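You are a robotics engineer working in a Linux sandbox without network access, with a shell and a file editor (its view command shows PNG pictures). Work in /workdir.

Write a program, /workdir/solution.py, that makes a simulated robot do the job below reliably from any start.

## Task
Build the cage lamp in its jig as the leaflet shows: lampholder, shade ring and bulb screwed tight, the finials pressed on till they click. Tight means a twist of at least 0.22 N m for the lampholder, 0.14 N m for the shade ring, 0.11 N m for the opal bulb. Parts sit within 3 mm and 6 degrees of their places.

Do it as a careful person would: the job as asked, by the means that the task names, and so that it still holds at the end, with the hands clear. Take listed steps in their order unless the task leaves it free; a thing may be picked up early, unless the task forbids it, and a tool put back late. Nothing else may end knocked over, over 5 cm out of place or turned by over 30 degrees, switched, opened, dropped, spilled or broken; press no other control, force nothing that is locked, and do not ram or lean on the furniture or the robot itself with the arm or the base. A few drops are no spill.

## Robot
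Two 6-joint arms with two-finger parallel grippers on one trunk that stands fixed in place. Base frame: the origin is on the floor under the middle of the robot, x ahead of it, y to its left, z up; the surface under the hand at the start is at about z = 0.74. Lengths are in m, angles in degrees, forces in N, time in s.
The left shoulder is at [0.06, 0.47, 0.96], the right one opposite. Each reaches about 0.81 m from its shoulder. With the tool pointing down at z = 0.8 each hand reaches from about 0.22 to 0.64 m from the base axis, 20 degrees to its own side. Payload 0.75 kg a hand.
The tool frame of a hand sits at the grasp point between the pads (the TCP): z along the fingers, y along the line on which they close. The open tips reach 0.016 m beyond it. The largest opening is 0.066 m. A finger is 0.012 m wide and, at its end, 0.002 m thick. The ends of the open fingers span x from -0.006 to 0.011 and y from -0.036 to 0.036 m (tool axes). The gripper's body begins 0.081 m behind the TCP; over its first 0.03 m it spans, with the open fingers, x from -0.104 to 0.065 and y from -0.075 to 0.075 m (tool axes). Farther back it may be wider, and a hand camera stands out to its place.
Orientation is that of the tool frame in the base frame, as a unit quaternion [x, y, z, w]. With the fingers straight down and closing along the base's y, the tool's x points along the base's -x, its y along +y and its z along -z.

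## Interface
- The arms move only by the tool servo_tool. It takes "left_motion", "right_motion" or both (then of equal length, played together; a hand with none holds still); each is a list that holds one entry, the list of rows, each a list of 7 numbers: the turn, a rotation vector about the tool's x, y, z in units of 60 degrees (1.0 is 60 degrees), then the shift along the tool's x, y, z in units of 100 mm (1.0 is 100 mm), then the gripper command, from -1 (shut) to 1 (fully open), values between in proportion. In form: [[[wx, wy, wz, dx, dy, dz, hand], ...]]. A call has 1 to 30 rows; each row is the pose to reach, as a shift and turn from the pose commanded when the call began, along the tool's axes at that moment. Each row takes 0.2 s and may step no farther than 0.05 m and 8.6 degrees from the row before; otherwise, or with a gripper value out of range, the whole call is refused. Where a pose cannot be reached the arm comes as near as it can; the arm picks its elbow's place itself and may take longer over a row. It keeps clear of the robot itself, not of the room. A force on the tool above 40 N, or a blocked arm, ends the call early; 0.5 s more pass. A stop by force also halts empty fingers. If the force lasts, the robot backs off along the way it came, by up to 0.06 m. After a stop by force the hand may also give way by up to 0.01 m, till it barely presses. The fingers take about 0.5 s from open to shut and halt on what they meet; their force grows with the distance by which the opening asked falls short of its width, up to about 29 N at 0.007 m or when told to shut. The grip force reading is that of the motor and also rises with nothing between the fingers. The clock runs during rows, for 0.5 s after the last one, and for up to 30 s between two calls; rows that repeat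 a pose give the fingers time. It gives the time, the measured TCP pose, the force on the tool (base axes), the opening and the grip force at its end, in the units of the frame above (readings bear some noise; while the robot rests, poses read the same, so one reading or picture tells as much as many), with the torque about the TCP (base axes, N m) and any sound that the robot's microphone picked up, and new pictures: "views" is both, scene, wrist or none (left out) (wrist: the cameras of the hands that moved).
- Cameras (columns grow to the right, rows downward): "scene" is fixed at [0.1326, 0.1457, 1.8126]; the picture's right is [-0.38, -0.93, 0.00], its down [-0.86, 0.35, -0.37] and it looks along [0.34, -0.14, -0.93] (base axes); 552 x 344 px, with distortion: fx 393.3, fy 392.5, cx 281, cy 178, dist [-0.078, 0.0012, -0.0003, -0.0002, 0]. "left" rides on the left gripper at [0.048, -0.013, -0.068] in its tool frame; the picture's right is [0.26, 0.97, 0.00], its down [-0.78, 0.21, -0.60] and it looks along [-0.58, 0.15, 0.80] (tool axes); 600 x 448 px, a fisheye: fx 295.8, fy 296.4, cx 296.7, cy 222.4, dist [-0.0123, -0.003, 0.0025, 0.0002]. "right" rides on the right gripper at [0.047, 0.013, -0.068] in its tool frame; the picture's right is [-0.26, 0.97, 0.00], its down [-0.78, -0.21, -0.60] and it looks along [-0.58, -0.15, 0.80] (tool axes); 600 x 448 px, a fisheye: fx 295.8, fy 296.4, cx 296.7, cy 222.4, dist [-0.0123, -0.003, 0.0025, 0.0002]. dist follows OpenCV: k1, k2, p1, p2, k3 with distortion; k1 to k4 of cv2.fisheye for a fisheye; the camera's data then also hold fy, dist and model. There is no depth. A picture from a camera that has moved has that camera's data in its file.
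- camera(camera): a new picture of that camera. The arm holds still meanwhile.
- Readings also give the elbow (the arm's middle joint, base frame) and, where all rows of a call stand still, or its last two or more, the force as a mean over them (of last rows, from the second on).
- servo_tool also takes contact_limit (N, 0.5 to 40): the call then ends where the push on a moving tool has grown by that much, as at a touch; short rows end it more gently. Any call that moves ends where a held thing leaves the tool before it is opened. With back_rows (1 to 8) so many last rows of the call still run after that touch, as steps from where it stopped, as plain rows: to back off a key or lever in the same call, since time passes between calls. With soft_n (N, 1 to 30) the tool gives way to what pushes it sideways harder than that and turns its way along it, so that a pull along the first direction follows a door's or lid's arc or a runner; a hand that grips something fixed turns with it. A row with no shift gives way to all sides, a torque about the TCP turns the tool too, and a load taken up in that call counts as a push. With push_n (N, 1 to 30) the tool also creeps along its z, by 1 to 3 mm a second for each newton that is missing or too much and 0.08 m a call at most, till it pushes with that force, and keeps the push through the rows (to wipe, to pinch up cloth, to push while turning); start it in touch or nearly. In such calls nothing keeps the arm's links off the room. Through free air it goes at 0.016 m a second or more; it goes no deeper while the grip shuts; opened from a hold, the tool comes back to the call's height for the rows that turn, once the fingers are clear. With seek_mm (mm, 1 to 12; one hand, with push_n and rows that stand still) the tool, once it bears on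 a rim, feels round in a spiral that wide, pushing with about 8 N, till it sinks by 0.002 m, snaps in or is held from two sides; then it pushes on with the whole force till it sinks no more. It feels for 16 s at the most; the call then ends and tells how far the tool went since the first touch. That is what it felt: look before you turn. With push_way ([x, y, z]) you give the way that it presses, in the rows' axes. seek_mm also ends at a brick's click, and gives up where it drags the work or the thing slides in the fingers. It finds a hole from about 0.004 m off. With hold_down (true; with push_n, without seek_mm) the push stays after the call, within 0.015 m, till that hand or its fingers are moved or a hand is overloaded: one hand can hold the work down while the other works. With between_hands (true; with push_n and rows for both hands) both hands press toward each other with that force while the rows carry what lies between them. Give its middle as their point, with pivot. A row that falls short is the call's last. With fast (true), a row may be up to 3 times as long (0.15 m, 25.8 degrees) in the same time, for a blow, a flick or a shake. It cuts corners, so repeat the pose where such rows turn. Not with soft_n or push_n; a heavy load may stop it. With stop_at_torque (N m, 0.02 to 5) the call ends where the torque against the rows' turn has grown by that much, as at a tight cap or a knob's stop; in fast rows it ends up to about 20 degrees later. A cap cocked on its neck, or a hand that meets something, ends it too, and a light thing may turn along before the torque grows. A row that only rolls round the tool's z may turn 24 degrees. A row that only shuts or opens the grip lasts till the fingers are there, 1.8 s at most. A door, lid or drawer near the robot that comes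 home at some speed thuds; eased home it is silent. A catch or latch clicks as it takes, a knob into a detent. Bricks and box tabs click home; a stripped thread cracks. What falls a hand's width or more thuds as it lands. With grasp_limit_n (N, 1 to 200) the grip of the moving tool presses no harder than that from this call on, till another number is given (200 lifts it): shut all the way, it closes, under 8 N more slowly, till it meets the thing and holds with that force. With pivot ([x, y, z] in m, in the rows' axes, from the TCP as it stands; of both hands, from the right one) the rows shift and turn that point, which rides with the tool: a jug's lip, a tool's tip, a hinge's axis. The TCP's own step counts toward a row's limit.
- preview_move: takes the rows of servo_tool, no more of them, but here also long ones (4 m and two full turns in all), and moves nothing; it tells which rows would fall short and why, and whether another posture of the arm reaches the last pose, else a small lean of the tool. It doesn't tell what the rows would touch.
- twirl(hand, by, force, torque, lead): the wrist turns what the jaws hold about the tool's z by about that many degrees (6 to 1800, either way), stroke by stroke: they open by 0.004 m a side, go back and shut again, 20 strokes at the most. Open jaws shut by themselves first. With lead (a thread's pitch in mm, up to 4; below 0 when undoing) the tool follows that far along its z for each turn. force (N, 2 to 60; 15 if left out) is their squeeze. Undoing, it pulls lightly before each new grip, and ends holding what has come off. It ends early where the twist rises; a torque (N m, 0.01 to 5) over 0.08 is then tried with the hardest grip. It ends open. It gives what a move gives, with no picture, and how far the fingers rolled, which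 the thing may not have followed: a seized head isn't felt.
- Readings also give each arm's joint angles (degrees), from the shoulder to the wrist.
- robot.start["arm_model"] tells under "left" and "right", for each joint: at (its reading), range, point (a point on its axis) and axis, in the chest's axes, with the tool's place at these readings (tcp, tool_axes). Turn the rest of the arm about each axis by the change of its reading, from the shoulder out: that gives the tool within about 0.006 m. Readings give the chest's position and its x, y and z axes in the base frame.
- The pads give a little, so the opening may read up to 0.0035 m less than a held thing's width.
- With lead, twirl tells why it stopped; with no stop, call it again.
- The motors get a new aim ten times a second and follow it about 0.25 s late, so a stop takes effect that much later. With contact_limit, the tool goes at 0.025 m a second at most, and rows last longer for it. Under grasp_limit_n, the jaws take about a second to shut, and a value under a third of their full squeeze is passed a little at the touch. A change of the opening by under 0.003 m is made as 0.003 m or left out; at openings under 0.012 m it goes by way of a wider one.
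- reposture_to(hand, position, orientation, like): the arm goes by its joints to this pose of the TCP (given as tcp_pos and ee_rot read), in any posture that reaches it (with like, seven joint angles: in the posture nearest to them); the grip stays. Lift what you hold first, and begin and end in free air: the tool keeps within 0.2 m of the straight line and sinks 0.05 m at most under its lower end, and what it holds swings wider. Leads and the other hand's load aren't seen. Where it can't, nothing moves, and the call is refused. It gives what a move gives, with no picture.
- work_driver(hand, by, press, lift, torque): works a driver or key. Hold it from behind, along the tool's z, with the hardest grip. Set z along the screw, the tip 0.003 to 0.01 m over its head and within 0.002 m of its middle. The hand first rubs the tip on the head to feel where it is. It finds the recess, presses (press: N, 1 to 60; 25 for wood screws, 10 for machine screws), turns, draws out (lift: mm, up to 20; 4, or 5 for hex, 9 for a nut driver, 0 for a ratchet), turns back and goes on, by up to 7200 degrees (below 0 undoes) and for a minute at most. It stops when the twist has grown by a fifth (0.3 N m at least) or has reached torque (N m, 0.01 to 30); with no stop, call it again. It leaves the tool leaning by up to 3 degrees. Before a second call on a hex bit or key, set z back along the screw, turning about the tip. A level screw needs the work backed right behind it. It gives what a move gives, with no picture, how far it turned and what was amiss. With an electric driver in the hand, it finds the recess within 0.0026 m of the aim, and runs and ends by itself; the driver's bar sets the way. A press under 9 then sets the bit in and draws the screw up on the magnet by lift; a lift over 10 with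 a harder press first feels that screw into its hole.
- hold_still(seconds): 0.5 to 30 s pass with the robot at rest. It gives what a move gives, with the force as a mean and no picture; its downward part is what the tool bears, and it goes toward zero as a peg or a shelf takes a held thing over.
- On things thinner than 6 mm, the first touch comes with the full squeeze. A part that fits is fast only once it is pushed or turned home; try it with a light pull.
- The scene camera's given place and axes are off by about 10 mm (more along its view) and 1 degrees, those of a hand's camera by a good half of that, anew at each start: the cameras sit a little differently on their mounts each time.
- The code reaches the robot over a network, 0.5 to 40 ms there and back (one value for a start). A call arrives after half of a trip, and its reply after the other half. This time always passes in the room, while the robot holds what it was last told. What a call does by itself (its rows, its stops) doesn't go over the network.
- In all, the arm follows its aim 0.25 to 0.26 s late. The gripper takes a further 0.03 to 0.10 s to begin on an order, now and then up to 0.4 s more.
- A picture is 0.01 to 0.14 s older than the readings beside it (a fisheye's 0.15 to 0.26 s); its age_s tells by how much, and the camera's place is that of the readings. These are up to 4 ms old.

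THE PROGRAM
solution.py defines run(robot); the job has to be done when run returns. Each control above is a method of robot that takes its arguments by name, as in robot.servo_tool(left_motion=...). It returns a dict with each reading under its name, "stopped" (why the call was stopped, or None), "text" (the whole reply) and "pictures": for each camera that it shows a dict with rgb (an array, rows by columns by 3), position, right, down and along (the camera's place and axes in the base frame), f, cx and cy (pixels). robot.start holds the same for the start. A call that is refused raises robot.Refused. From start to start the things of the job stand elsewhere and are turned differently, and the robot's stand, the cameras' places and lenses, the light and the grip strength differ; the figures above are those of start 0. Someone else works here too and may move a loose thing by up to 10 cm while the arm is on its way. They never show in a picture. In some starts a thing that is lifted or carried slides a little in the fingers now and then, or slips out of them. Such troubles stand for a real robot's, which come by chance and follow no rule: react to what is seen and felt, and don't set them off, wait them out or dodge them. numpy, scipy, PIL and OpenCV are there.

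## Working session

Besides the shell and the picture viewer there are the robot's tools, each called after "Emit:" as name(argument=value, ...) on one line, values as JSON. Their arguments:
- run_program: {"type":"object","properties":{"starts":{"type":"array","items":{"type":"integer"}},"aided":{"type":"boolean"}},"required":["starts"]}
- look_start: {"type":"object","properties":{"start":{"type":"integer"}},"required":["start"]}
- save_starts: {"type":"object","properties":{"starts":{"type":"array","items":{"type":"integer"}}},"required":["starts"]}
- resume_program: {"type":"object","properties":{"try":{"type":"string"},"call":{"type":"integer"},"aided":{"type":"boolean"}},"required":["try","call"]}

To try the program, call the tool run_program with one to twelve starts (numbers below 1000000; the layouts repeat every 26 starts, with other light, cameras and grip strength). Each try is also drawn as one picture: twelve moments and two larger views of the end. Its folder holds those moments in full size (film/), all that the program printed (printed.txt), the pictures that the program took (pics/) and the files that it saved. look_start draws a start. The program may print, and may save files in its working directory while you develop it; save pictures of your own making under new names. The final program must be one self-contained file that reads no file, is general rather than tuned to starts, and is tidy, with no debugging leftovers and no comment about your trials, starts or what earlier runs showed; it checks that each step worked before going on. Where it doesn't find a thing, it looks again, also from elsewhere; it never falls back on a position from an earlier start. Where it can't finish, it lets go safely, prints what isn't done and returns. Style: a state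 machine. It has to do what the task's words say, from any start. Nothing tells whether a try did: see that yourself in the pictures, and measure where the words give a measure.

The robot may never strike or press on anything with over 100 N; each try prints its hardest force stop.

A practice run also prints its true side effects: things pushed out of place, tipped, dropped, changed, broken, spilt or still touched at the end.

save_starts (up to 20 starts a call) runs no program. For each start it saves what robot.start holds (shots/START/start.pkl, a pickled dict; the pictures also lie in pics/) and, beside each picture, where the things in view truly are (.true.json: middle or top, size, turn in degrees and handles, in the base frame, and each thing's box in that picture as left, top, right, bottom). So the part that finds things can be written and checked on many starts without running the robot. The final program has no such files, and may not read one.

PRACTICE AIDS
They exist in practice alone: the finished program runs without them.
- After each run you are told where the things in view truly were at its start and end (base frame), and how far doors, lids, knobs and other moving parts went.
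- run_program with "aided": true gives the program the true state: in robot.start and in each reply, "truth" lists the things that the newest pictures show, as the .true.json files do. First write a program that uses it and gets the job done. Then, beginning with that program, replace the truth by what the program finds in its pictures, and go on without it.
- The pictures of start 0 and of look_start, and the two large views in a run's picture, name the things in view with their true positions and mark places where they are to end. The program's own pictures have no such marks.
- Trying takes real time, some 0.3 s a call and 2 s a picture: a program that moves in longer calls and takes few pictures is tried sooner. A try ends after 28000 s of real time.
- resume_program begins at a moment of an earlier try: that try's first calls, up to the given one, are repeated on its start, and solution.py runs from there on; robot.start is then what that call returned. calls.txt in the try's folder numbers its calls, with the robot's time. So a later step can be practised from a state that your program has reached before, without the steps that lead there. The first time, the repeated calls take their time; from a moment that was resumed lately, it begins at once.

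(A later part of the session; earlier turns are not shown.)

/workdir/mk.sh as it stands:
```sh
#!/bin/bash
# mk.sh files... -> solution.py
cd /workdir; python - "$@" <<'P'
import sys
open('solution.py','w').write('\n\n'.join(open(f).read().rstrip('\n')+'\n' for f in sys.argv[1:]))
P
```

```bash
cd /workdir; cat src/j_cell.py
```

```text
# -------------------------------------------------------------------- cell

# Poses of a hand over the table: x, distance to its own side, z, and inward yaw and lean.
SURVEY = [(0.44, 0.42, 1.06, -5, -8), (0.42, 0.52, 1.04, 80, 10), (0.5, 0.39, 1.04, 50, -20), (0.46, 0.24, 1.07, 20, 0),
          (0.42, 0.25, 1.04, -25, -25), (0.38, 0.10, 1.04, -70, -12), (0.29, 0.14, 1.04, 5, -5), (0.42, 0.06, 1.03, 45, 25)]
PARK = (0.27, 0.42, 1.07, 20, 0)
STEM = ("cord grip", "hub", "lampholder", "shade ring", "bulb")


def posture(side, x, y, z, yaw, lean):
    s = SIDES[side]
    return backward(side, pose([x, -s * y, z], tool_axes(s * rad(yaw), rad(lean))))


class Cell:
    """The robot and what it knows of the things on the table."""

    def __init__(self, robot):
        self.robot, self.things, self.heard = robot, [], ""
        self.floor, self.sway = 0.96, np.eye(4)
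        self.arms = [Arm(self, side) for side in SIDES]
        for arm in self.arms:
            arm.read(robot.start)
            arm.linkage.mount = inverse(told_pose(robot.start, arm.side)) @ told_camera(robot.start["pictures"][arm.side])

    def call(self, name, **arguments):
        reply = getattr(self.robot, name)(**arguments)
        for arm in self.arms:
            arm.read(reply)
        self.heard += reply["text"]
        return reply

    def look(self, arm):
        return View(arm, self.robot.camera(camera=arm.side)["pictures"][arm.side])

    def named(self, name):
        return [thing for thing in self.things if thing.name == name]

    @property
    def jig(self):
        return self.named("jig")[0]

    @property
    def fitted(self):
        return self.named("jig") + [thing for thing in self.things if thing.seat]

    def spheres(self, without=()):
        return np.vstack([BODY] + [thing.spheres() for thing in self.things if thing not in without])

    def lift_for(self, thing):
        """How far a thing has to rise to come free."""
        for seat in seats_for(thing.name, self.fitted):
            off = apply(inverse(seat.place), thing.place[:3, 3])
            if norm(off[:2]) < 0.015:
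                return max(seat.entry + HOVER - off[2], 0.003)
        return LIFT

    def free_spots(self, radius):
        """Clear places on the table that both hands reach, best first."""
        spots = apply(self.jig.place, np.stack(np.meshgrid(np.arange(-0.19, 0.12, 0.02), np.arange(-0.3, 0.4, 0.02), 0), -1).reshape(-1, 3))
        room = cKDTree(self.spheres()[:, :2]).query(spots[:, :2])[0] - radius
        reach = np.max([norm(spots[:, :2] - shoulder(side)[:2], axis=1) for side in SIDES], 0)
        costs = np.maximum(reach, 0.58) - np.minimum(room, 0.07) - 0.7 * np.minimum(norm(spots - self.jig.place[:3, 3], axis=1), 0.2)
        return [pose(spots[k]) for k in np.argsort(costs) if room[k] > 0.03 and spots[k, 0] > SLAB[0] + 0.1]

    def path_to(self, arm, goal, margin=0.022):
        without = [own.load for own in self.arms]
        return route(arm, goal, Obstacles(np.vstack([self.spheres(without), arm.other.spheres()]), self.floor), margin)

    def go(self, arm, goal, then=()):
        """Takes an arm to a posture. The other arm makes room for that and for the postures to follow."""
        other, idle = arm.other, posture(arm.other.side, *PARK)
        movable = not other.load and travel(other.q, idle) > 0.03
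        crowded = Obstacles(other.spheres(), 0).gaps(arm.spheres(np.array([goal, *then]))).min() < 0.02
        path = None if crowded and movable else self.path_to(arm, goal)
        if path is None and movable:
            self.go_alone(other, idle)
        self.go_alone(arm, goal, path)

    def go_alone(self, arm, goal, path=None):
        for margin in (0.022, 0.008, 0.002):
            path = self.path_to(arm, goal, margin) if path is None else path
        if path is None:
            raise Setback(f"no path was found for the {arm.side} arm")
        arm.follow(path, 0.035 if arm.load else 0.045)
        arm.arrive(goal)

    def lay_down(self, arm):
        """Lowers the load to the table just as it hangs in the fingers, and lets it go."""
        thing = arm.load
        drop = np.vstack([thing.spheres(), arm.spheres()])[:, 2].min() - TABLE - 0.005
        for spot in self.free_spots(thing.shape.radius)[:12:3]:
            tool = shifted(arm.tool, np.r_[spot[:2, 3] - thing.middle[:2], -drop])
            with suppress(Setback):
                self.go(arm, arm.joints(raised(tool, 0.02)))
                arm.slide(tool)
                return arm.let_go(arm.held)

    def watch(self, arm, points, spared=NOTHING, **wishes):
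        """Views of the points by an empty hand that keeps clear of the spared spheres: one, or none."""
        screens = np.vstack([self.spheres(), arm.other.spheres(loaded=False)])
        for _, goal in viewpoints(arm, points, Obstacles(np.vstack([screens, spared])), screens, **wishes)[:4]:
            with suppress(Stopped):
                if travel(goal, arm.q) < 0.001:
                    if arm.opening < OPEN:
                        arm.move_fingers(OPEN)
                    return [self.look(arm)]
                path = self.path_to(arm, goal)
                if path is not None:
                    arm.opening = OPEN
                    self.go_alone(arm, goal, path)
                    return [self.look(arm)]
        return []

    def measure(self, guesses, views, drift=0.001, landmarks=()):
        return Fit(guesses, views, lambda thing: self.spheres([thing]), drift, landmarks)

    def move_lamp(self, move):
        self.sway = move @ self.sway
        for thing in self.fitted[1:]:
            thing.place = move @ thing.place

    def gauge(self, ways, views):
        """Measures things, each within its ways, against the jig and the lamp's stem, which may sway a little."""
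        self.move_lamp(inverse(self.sway))
        jig, stem = self.jig, [thing for thing in self.fitted if thing.name in STEM]
        guesses = [Guess([thing], ways[thing]) for thing in ways] + [Guess([jig])]
        if stem:
            guesses.append(Guess(stem, np.hstack([swings(stem[0], jig.middle, np.eye(3), (0.4, 0.4, 1)), freedom(0.0003)])))
        fit = self.measure(guesses, views, 0.0016, [jig] + stem)
        self.move_lamp(guesses[-1].move)
        return fit

    def perch(self, thing, seat_place, rims, views):
        """Puts a part where the views show it best: on its seat, or caught on a rim over it. Returns the support."""
        found = []
        for height in (0, *rims):
            thing.place = seat_place @ pose(height * UP)
            fit = self.gauge({thing: seated(thing)}, views)
            found.append((fit.support[thing], fit.places[thing]))
        support, thing.place = max(found, key=lambda fit: fit[0])
        return support

    def chart(self, views, near=None):
        """A chart of the whole table, or of its part near a point."""
        corners = apply(self.jig.place, oblong(-0.25, 0.33, -0.66, 0.66, 0))[:, :2]
        low, high = corners.min(0), corners.max(0)
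        return Chart(views, low, high) if near is None else Chart(views, *(np.clip(near[:2], low, high) + [[-0.2], [0.2]]))

    def candidates(self, name, chart, levels, most, ways):
        """Poses for a kind of thing that is not placed yet, each with its support, best first."""
        spheres, stands = self.spheres(), self.named("racks") + [self.jig]
        taken, under = cKDTree(self.spheres(stands)[:, :2]), cKDTree(np.vstack([t.spheres()[:, :2] for t in stands]))

        def allowed(point):
            on_stand = under.query(point[:2])[0] < (0.008 if point[2] < TABLE + 0.005 else 0.006 + shape_of(name).radius / 2)
            return taken.query(point[:2])[0] > 0.008 and on_stand == (point[2] > TABLE + 0.005)

        found = [max((try_guess(name, guess, ways, chart.views, spheres) for guess in group), key=lambda fit: fit[0])
                 for group in chart.guesses(name, levels, most, allowed)]
        return sorted(found, key=lambda fit: -fit[0] * (0.85 + 0.15 * fit[1][2, 2]))

    def adopt(self, name, found, count=1, least=SURE):
        """Adds things at the best of the found poses that are sure enough and apart."""
        for support, place in found:
            thing = Thing(name, place)
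            if (support > least and len(self.named(name)) < count
                    and all(norm(thing.middle - like.middle) > 0.014 for like in self.named(name))):
                self.things.append(thing)

    def look_round(self, point):
        """Views of the table about a point, from above and from several sides."""
        points = np.r_[point[:2], TABLE + 0.02] + np.vstack([ring(0.04, 0, 6), ring(0.1, 0, 12)])
        spared = balls(-120, 120, -120, 120, 0, 100, 50) + np.r_[point[:2], TABLE, 0]
        arm, views = min(self.arms, key=lambda arm: norm(shoulder(arm.side) - point)), []
        for _ in range(3):
            views += self.watch(arm, points, spared, far=0.24, dip=rad(55), beside=views)
        return views

    def find_more(self, name, views, near=None):
        """Looks for one more thing of a kind: near a point, or all over the table and then closer
        at doubtful places. Tells whether it was found."""
        count = len(self.named(name)) + 1
        found = self.candidates(name, self.chart(views, near), [0, 0.012, 0.024], 6, resting(name, 0.004)) if views else []
        self.adopt(name, found, count)
        doubtful = [place[:3, 3] for _, place in found[:2] if near is None]
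        return len(self.named(name)) == count or any(self.find_more(name, self.look_round(spot), spot) for spot in doubtful)

    def scan(self, rise=0.0):
        """Views of the whole table from both hands."""
        left, right = self.arms
        views = []
        for arm, stops in ((right, SURVEY[::-1]), (left, SURVEY)):
            for x, y, z, yaw, lean in stops:
                goal = posture(arm.side, x, y, z + rise, yaw, lean)
                if Obstacles(self.spheres()).gaps(arm.spheres(goal)).min() > 0.02:
                    self.go(arm, goal)
                    views.append(self.look(arm))
        return views

    def take_stock(self, views):
        """Calibrates the arms on views of the whole table, and finds the jig, the racks, the leaflet and the parts."""
        calibrate(views, 0.002, 20)
        calibrate(views, 0.0015, 6)
        self.adopt("jig", sorted((try_guess("jig", guess, freedom(0.004, spin=1.5), views, NOTHING)
                                  for guess in Chart(views, (0.25, -0.4), (0.7, 0.7)).jig_guesses()), key=lambda fit: -fit[0]))
        if not self.things:
            raise Setback("the jig was not found")
        jig, racks = self.jig, Thing("racks", self.jig.place)
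        calibrate(views, 0.00125, 3, [apply(jig.place, corners.reshape(-1, 3) / 1000) for corners in RAISED])
        racks.place = self.measure([Guess([racks], freedom(0.002, spin=0.7))], views).places[racks]
        jig.place = try_guess("jig", racks.place, freedom(0.001), views, NOTHING)[1]
        self.things.append(racks)
        chart, home = self.chart(views), racks.place
        self.adopt("leaflet", self.candidates("leaflet", chart, [0], 2, freedom(0.012, 1, 2)), least=0)
        self.adopt("rib", [try_guess("rib", home @ t, freedom(0.002, 1, 2, 0.001), views, self.spheres()) for t in RIB_HOMES], 6, LIKELY)
        self.adopt("cord grip", [try_guess("cord grip", home @ GRIP_HOME, freedom(0.002, 1, 5), views, self.spheres())], 1, LIKELY)
        self.adopt("bulb", [try_guess("bulb", home @ BULB_HOME, freedom(0.002, 2, lift=0.002), views, self.spheres())])
        for name, height in (("hub", 0), ("hoop", 0.012), ("collar", 0), ("shade ring", 0.024), ("sleeve", 0), ("bulb", 0),
                             ("lampholder", 0.024), ("finial", 0)):
            if not self.named(name):
                self.adopt(name, self.candidates(name, chart, [height], 2 + 4 * KIT[name] // 3, resting(name, 0.004)), KIT[name])
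        self.floor = TABLE
        for name in (KIT - Counter(thing.name for thing in self.things)).elements():
            self.find_more(name, views)
```

```bash
cd /workdir; cat mock.py exp/pm.sh mkdev.sh; cat exp/rec.py; ls runs | tail -12
```

```text
from dev import *
import traceback
class Robot:
    """kinematic stand-in: the arms follow their aims exactly"""
    def __init__(s):
        s.t=0; s.calls=0; s.pics=0; s.cmd={k:forward(k,posture(k,*PARK)) for k in SIDES}; s.w={k:.066 for k in SIDES}; s.job=None
        s.start=s.reply(); s.start['pictures']={k:s.pic(k) for k in SIDES}
    def mount(s,k):
        g=SIDES[k]; return pose([.048,.013*g,-.068],Rotation.from_matrix(np.array([[-.26*g,.97,0],[-.78,-.21*g,-.6],[-.58,-.15*g,.8]]).T).as_matrix())
    def now(s,k):
        q=backward(k,s.cmd[k]); 
        if s.job: a=[a for a in s.job.cell.arms if a.side==k][0]; q=2*q-a.led(q)
        return forward(k,q)
    def pic(s,k):
        c=s.now(k)@s.mount(k)
        return dict(position=c[:3,3],right=c[:3,0],down=c[:3,1],along=c[:3,2],f=295.8,fy=296.4,cx=296.7,cy=222.4,dist=[-.0123,-.003,.0025,.0002],rgb=np.zeros((448,600,3),np.uint8))
    def reply(s):
        r=dict(stopped=None,text='click',time_s=s.t); s.calls+=1
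        for k in SIDES:
            t=s.now(k); r.update({k+'_tcp_pos':t[:3,3],k+'_ee_rot':Rotation.from_matrix(t[:3,:3]).as_quat(),k+'_width':s.w[k],k+'_ft_force':[0,0,0],k+'_torque':[0,0,0]})
        return r
    def camera(s,camera): s.pics+=1; return dict(pictures={camera:s.pic(camera)})
    def reposture_to(s,hand,position,orientation,like): s.cmd[hand]=pose(position,Rotation.from_quat(orientation).as_matrix()); s.t+=.8; return s.reply()
    def servo_tool(s,**k):
        for side in SIDES:
            if side+'_motion' in k:
                rows=np.array(k[side+'_motion'][0]); assert len(rows)<=30 and np.isfinite(rows).all(); r=rows[-1]
                s.cmd[side]=s.cmd[side]@pose(r[3:6]*.1,turn(r[:3]*rad(60))); s.t+=.2*len(rows)+.5
                w=(r[6]+1)/2*.066
                if 'stop_at_torque' in k: s.job.turner.twist=9; s.job.turner.turns=4
                s.w[side]=w if w>0 else (s.w[side] if s.shut.get(side) else s.job.carry.width-.001); s.shut[side]=w==0
        return s.reply()
    shut={}
    class Refused(Exception): pass
class FakeFit:
    def __init__(s,guesses,views):
        s.places={t:t.place for g in guesses for t in g.things}; s.support={t:.8 for t in s.places}; s.drifts=np.zeros((len(views),3))
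Cell.measure=lambda s,g,v,*a:FakeFit(g,v)
import dev
_route=dev.route; STATS=[]
def _r(arm,goal,ob,margin=0.022):
    t=time.time(); p=_route(arm,goal,ob,margin)
    STATS.append((time.time()-t,margin,-1 if p is None else len(p),0 if p is None else travel(np.vstack([arm.q,p])[1:],np.vstack([arm.q,p])[:-1]).sum()/max(.05,travel(arm.q,goal)))); return p
dev.route=_r
def mock(n,verbose=True,hook=None):
    r=Robot(); job=Job(r); r.job=job; c=job.cell
    c.things=[Thing(a,b) for a,b in pickle.load(open('/workdir/shots/%d/found.pkl'%n,'rb'))]; c.floor=TABLE
    for a in c.arms: a.read(r.reply()); a.take_aim()
    state=job.tidy; t0=time.time(); line=''
    while state:
        t1=time.time(); name=state.__name__
        try: state=state()
        except Setback as e:
            print(n,'SETBACK in',name,e); break
        if verbose and name in('choose','tidy') and state==job.fetch:
            def d(k):
                a=k.thing.place@k.hold; b=k.goal@k.hold
                return '%s%.1f(%d>%d)'%(k.arm.side[0],k.cost,np.degrees(np.arccos(-.99999*a[2,2])),np.degrees(np.arccos(-.99999*b[2,2])))
            line+=' %s:%s%s'%(job.carry.thing.name[:4],'+'.join(d(k) for k in job.carries),'' if job.carries[-1].seat.base else '*')
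        if hook: hook(job,name)
        if time.time()-t1>4: line+=' [%s %.0fs]'%(name,time.time()-t1)
    print(n,c.jig.place[:2,3],'cpu %.0f sim %.0f calls %d pics %d'%(time.time()-t0,r.t,r.calls,r.pics),line,flush=True)
    print('   routes %d, %.0fs, slow:'%(len(STATS),sum(s[0] for s in STATS)),' '.join('%.0fs/%g/%d/%.1f'%s for s in STATS if s[0]>1.5 or s[2]<0)); STATS.clear()
    return job
if __name__=='__main__':
    for n in sys.argv[1:]: mock(int(n))
#!/bin/bash
# mock on many layouts, two at a time
cd /workdir; export OMP_NUM_THREADS=1; mkdir -p v/mock; for n in "$@"; do echo $n; done | xargs -P 2 -I{} sh -c 'timeout 900 python mock.py {} > v/mock/{}.txt 2>&1'; for n in "$@"; do cat v/mock/$n.txt; done
#!/bin/bash
# mkdev.sh 'cfg json' [extra files] -> solution.py with the recorder
cd /workdir; echo "${1:-{\}}" > cfg.json; shift; ./mk.sh src/[a-y]_*.py "$@" exp/rec.py; python -m py_compile solution.py
# ---- dev recorder (not part of the final program)
import re as _re, pickle as _pk, os as _os, glob as _gl, json as _js, time as _tm, traceback as _tb
np.set_printoptions(linewidth=200, suppress=True, precision=2)
_R = dict(state='', n=0, last=0, t=0.0, robot=None, job=None, reply=None, fits=0, index=[], log=None, truth=None)
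class _Pickler(_pk.Pickler):
    def persistent_id(s, o):
        if isinstance(o, type) and globals().get(o.__name__) is o: return ('c', o.__name__)
        if o is _R['robot'] and o is not None: return ('r',)
class _Unpickler(_pk.Unpickler):
    def persistent_load(s, p): return globals()[p[1]] if p[0] == 'c' else _R['robot']
def _dump(o, f):
    with open(f, 'wb') as h: _Pickler(h, 4).dump(o)
def _load(f):
    with open(f, 'rb') as h: return _Unpickler(h).load()
View.__getstate__ = lambda s: {k: v for k, v in s.__dict__.items() if k not in ('rgb', 'free', 'tint')}
def _vset(s, d): s.__dict__.update(d); s.rgb = np.asarray(s.picture['rgb'], np.float32)
View.__setstate__ = _vset
def _log(*a):
    if _R['log']: print(*a, file=_R['log'], flush=True)
def _f(v, k=1, d=1): return '[' + ' '.join('%.*f' % (d, x * k) for x in np.ravel(v)) + ']'
def _rel(job, arm):
    if not job.carries: return ''
    c = job.carry
    if c.arm is not arm: return ''
    try:
        t = (inverse(c.goal) @ arm.load.place) if arm.load else inverse(c.thing.place @ c.hold) @ arm.tool
        if arm.load: return 'seat' + _f(arm.load.place[:3, 3] - c.goal[:3, 3], 1e3) + _f(np.degrees(c.goal[:3, :3] @ rotvec(t[:3, :3])))
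        return 'hold' + _f(t[:3, 3], 1e3) + _f(np.degrees(rotvec(t[:3, :3])))
    except Exception as e: return repr(e)
class _Robot:
    def __init__(s, r): s.r = r; s.start = r.start; s.Refused = r.Refused
    def __getattr__(s, name):
        f = getattr(s.r, name)
        def call(**k):
            r = f(**k); _R['n'] += 1
            if 'time_s' in r: _R.update(last=_R['n'], t=r['time_s'], reply=r)
            if r.get('truth'): _R['truth'] = r['truth']
            _R['pending'] = (name, k, r)
            if name == 'camera': _log('  %d camera %s' % (_R['n'], k.get('camera')))
            return r
        return call
_call0 = Cell.call
def _call(s, name, **k):
    r = _call0(s, name, **k)
    sides = [a for a in s.arms if a.side + '_motion' in k or k.get('hand') == a.side]
    extra = ' '.join(l for l in r['text'].splitlines() if not l.startswith(('left_', 'right_', 'chest', 'time')))
    for a in sides or s.arms:
        _log('  %d %.1fs %s %s%s %s %s w%.1f F%s T%s %s %s' % (_R['n'], r['time_s'], name[:5], a.side[0], len(k[a.side + '_motion'][0]) if a.side + '_motion' in k else '',
             ''.join('%s=%s ' % (x, y) for x, y in k.items() if x not in ('left_motion', 'right_motion', 'hand', 'position', 'orientation', 'like')), _rel(_R['job'], a), a.width * 1e3, _f(a.force, 1, 0), _f(a.torque, 1, 2), r['stopped'] or '', _re.sub(r"\w+ joints allow a turn[^]]*]", "", extra)[:300]))
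    job = _R['job']
    if job.carries and job.carry.thing.name in _R['cfg'].get('extra', ()) and _R['state'] in ('insert', 'press') and name == 'servo_tool':
        arms = [job.carry.arm.other] + [job.carry.arm] * (job.carry.thing.name == 'hoop')
        _dump(dict(cell=s, carry=job.carry, views=[s.look(a) for a in arms]), 'fit/%04d_x.pkl' % _R['last'])
    return r
Cell.call = _call
_measure0 = Cell.measure
def _measure(s, guesses, views, *a, **k):
    fit = _measure0(s, guesses, views, *a, **k); _R['fits'] += 1
    name = 'fit/%04d_%d_%s.pkl' % (_R['n'], _R['fits'], guesses[0].things[0].name.replace(' ', ''))
    if len(views) < 8: _dump(dict(cell=s, guesses=[(t, g.ways) for g in guesses for t in g.things], groups=guesses, views=views, places=[fit.places[t] for g in guesses for t in g.things], drifts=fit.drifts, truth=_R['truth']), name)
    _log('  FIT', name[4:-4], len(views), ' | '.join(' '.join('%s %.2f/%d' % (t.name, fit.support[t], fit.seen[t]) for t in g.things) + (' d%s%s' % (_f(fit.places[g.things[0]][:3, 3] - g.things[0].place[:3, 3], 1e3), _f(np.degrees(rotvec(g.move[:3, :3])))) if g.ways.size else '')
         for g in guesses), 'drift', _f(fit.drifts, 1e3))
    return fit
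Cell.measure = _measure
_SKIPPED = ('lampholder', 'sleeve', 'shade ring', 'bulb')
for _n in _SKIPPED: SHAPES['x' + _n] = SHAPES[_n]
def _probe(cell):
    open('/workdir/probe.pkl', 'w').close(); out = []; chance = np.random.default_rng(0)
    while len(out) < 260:
        arm = cell.arms[len(out) % 2]; g = SIDES[arm.side]
        a = pose([.40, -g * chance.uniform(-.2, .3), chance.choice([.76, .8, .9, 1.0, 1.1, 1.2])], tool_axes(chance.uniform(-np.pi, np.pi), chance.uniform(-.7, .9)))
        b = shifted(a, [-.36, 0, 0]); q = backward(arm.side, np.array([between(a, b, x) for x in np.linspace(0, 1, 6)]))
        if not np.isfinite(arm.strain(q)).all() or np.ptp(q, axis=0).max() > 1.5: continue
        o = inverse(forward(arm.side, arm.aim))
        rows = [np.r_[rotvec((o @ t)[:3, :3]) / rad(60), (o @ t)[:3, 3] / .1, 1].tolist() for t in [between(a, b, x) for x in np.linspace(0, 1, 25)]]
        try: text = cell.robot.r.preview_move(**{arm.side + '_motion': [rows]})['text']
        except Exception as e: text = repr(e)
        out.append((arm.side, a, b, text))
    _pk.dump(out, open('/workdir/probe.pkl', 'wb'))
_step0 = Job.step
def _step(s, state):
    what = s.carry.thing.name if s.carries else ''
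    name = 'ck/%04d_%02d_%s.pkl' % (_R['last'], len(_R['index']) % 100, state.__name__)
    _dump((s, state.__name__), name)
    r = _R['reply']; _R['index'].append((_os.path.abspath(name), state.__name__, _R['last'], _R['t'], np.r_[r['left_tcp_pos'], r['right_tcp_pos'], r['left_width'], r['right_width']]))
    _pk.dump(_R['index'], open('ck/index.pkl', 'wb'))
    _log('%s %s (call %d, %.0fs, cpu %.0f) wall %s' % (state.__name__.upper(), what, _R['last'], _R['t'], _tm.process_time(), _os.popen('date +%T').read().strip())); _R['state'] = state.__name__
    if _R['cfg'].get('skip') and state.__name__ == 'choose' and len(s.cell.fitted) == 4:
        for n in _SKIPPED:
            for t in s.cell.named(n): t.name = 'x' + n
            seat = seats_for(n, s.cell.fitted)[0]; t = Thing(n, seat.place); t.seat = seat; s.cell.things.append(t)
    if state.__name__ == 'tidy' and _R['cfg'].get('probe') and not _os.path.exists('/workdir/probe.pkl'): _probe(s.cell)
    stop = _R['cfg'].get('stop')
    if stop and state.__name__ == stop[0] and (len(stop) < 2 or what == stop[1]) and (len(stop) < 3 or sum(t.name == what and t.seat is not None for t in s.cell.things) >= stop[2]): return None
    nxt = _step0(s, state)
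    if state.__name__ in ('choose', 'tidy') and s.carries and nxt and nxt.__name__ == 'fetch':
        _log('  PLAN', ' + '.join('%s %s cost %.1f lean %d>%d' % (k.thing.name, k.arm.side, k.cost, np.degrees(np.arccos(-.99999*(k.thing.place @ k.hold)[2, 2])), np.degrees(np.arccos(-.99999*(k.goal @ k.hold)[2, 2]))) for k in s.carries))
    return nxt
Job.step = _step
_learn0 = Arm.arrive
def _learn(s, goal):
    with open('learn.pkl', 'ab') as h: _pk.dump((s.side, s.load.name if s.load else '', goal, s.q, s.middle, _R['n']), h)
    _learn0(s, goal)
Arm.arrive = _learn
_stock0 = Cell.take_stock
def _stock(s, views, *a, **k):
    _dump(dict(cell=s, views=views), 'survey%d.pkl' % _R['n']); _stock0(s, views, *a, **k)
    _log('  STOCK', ' '.join('%s%s' % (t.name, _f(t.middle, 1e3, 0)) for t in s.things))
Cell.take_stock = _stock
_setback0 = Setback.__init__
def _setback(s, *a): _setback0(s, *a); _log('  SETBACK', *a)
Setback.__init__ = _setback
def run(robot):
    for d in ('ck', 'fit'): _os.makedirs(d, exist_ok=True)
    r = _R['robot'] = _Robot(robot); _R['log'] = open('log.txt', 'w'); _R['reply'] = st = robot.start
    _R['cfg'] = cfg = _js.load(open('/workdir/cfg.json'))
    if cfg.get('skip'): globals()['STEM'] = ('cord grip', 'hub')
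    try:
        if st['time_s'] > 0.5:
            now = np.r_[st['left_tcp_pos'], st['right_tcp_pos'], st['left_width'], st['right_width']]
            rows = [row for f in sorted(_gl.glob('/workdir/runs/*/ck/index.pkl')) if cfg.get('try', '') in f for row in _pk.load(open(f, 'rb')) if row[1] in cfg.get('state', row[1])]
            row = min(rows, key=lambda row: round(norm(row[4] - now) * 1e3 + abs(row[3] - st['time_s']) * 0.1, 2))
            print('resume', row[0], row[3], st['time_s'], norm(row[4] - now)); _R.update(n=row[2], last=row[2], t=st['time_s'])
            job, state = _load(row[0]); _R['job'] = job
            for a in job.cell.arms: a.read(st)
            for k, v in Job(None, job.cell).__dict__.items(): job.__dict__.setdefault(k, v)
            job.run(getattr(job, cfg.get('enter', state)))
        else:
            job = _R['job'] = Job(r); job.run(job.survey)
    except Exception:
        _log(_tb.format_exc()); print(_tb.format_exc()[-700:])
    print('ended at call', _R['n'], 'time %.0f' % _R['t'], 'fitted', sum(t.seat is not None for t in _R['job'].cell.things))
015_start14
015_start15
015_start17
015_start18
015_start20
015_start22
015_start5
015_start6
016_start0
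016_start11
016_start17
016_start21
```

```bash
cd /workdir; ls runs/016_start0 | head -30; cat runs/016_start0/printed.txt | tail -30; wc runs/016_start0/log.txt
```

```text
calls.txt
ck
film
film.png
fit
learn.pkl
log.txt
pics
printed.txt
solution.py
survey36.pkl
verify: the rib is not on its seat
insert: the rib did not go all the way down
choose: no way was found to carry the rib
choose: no way was found to carry the rib
choose: no way was found to carry the rib
choose: no way was found to carry the rib
choose: no way was found to carry the rib
choose: no way was found to carry the rib
choose: no way was found to carry the rib
choose: no way was found to carry the rib
Not fitted: 1 x rib, 1 x hoop, 6 x finial
ended at call 276 time 668 fitted 12
  460  5787 33952 runs/016_start0/log.txt
```

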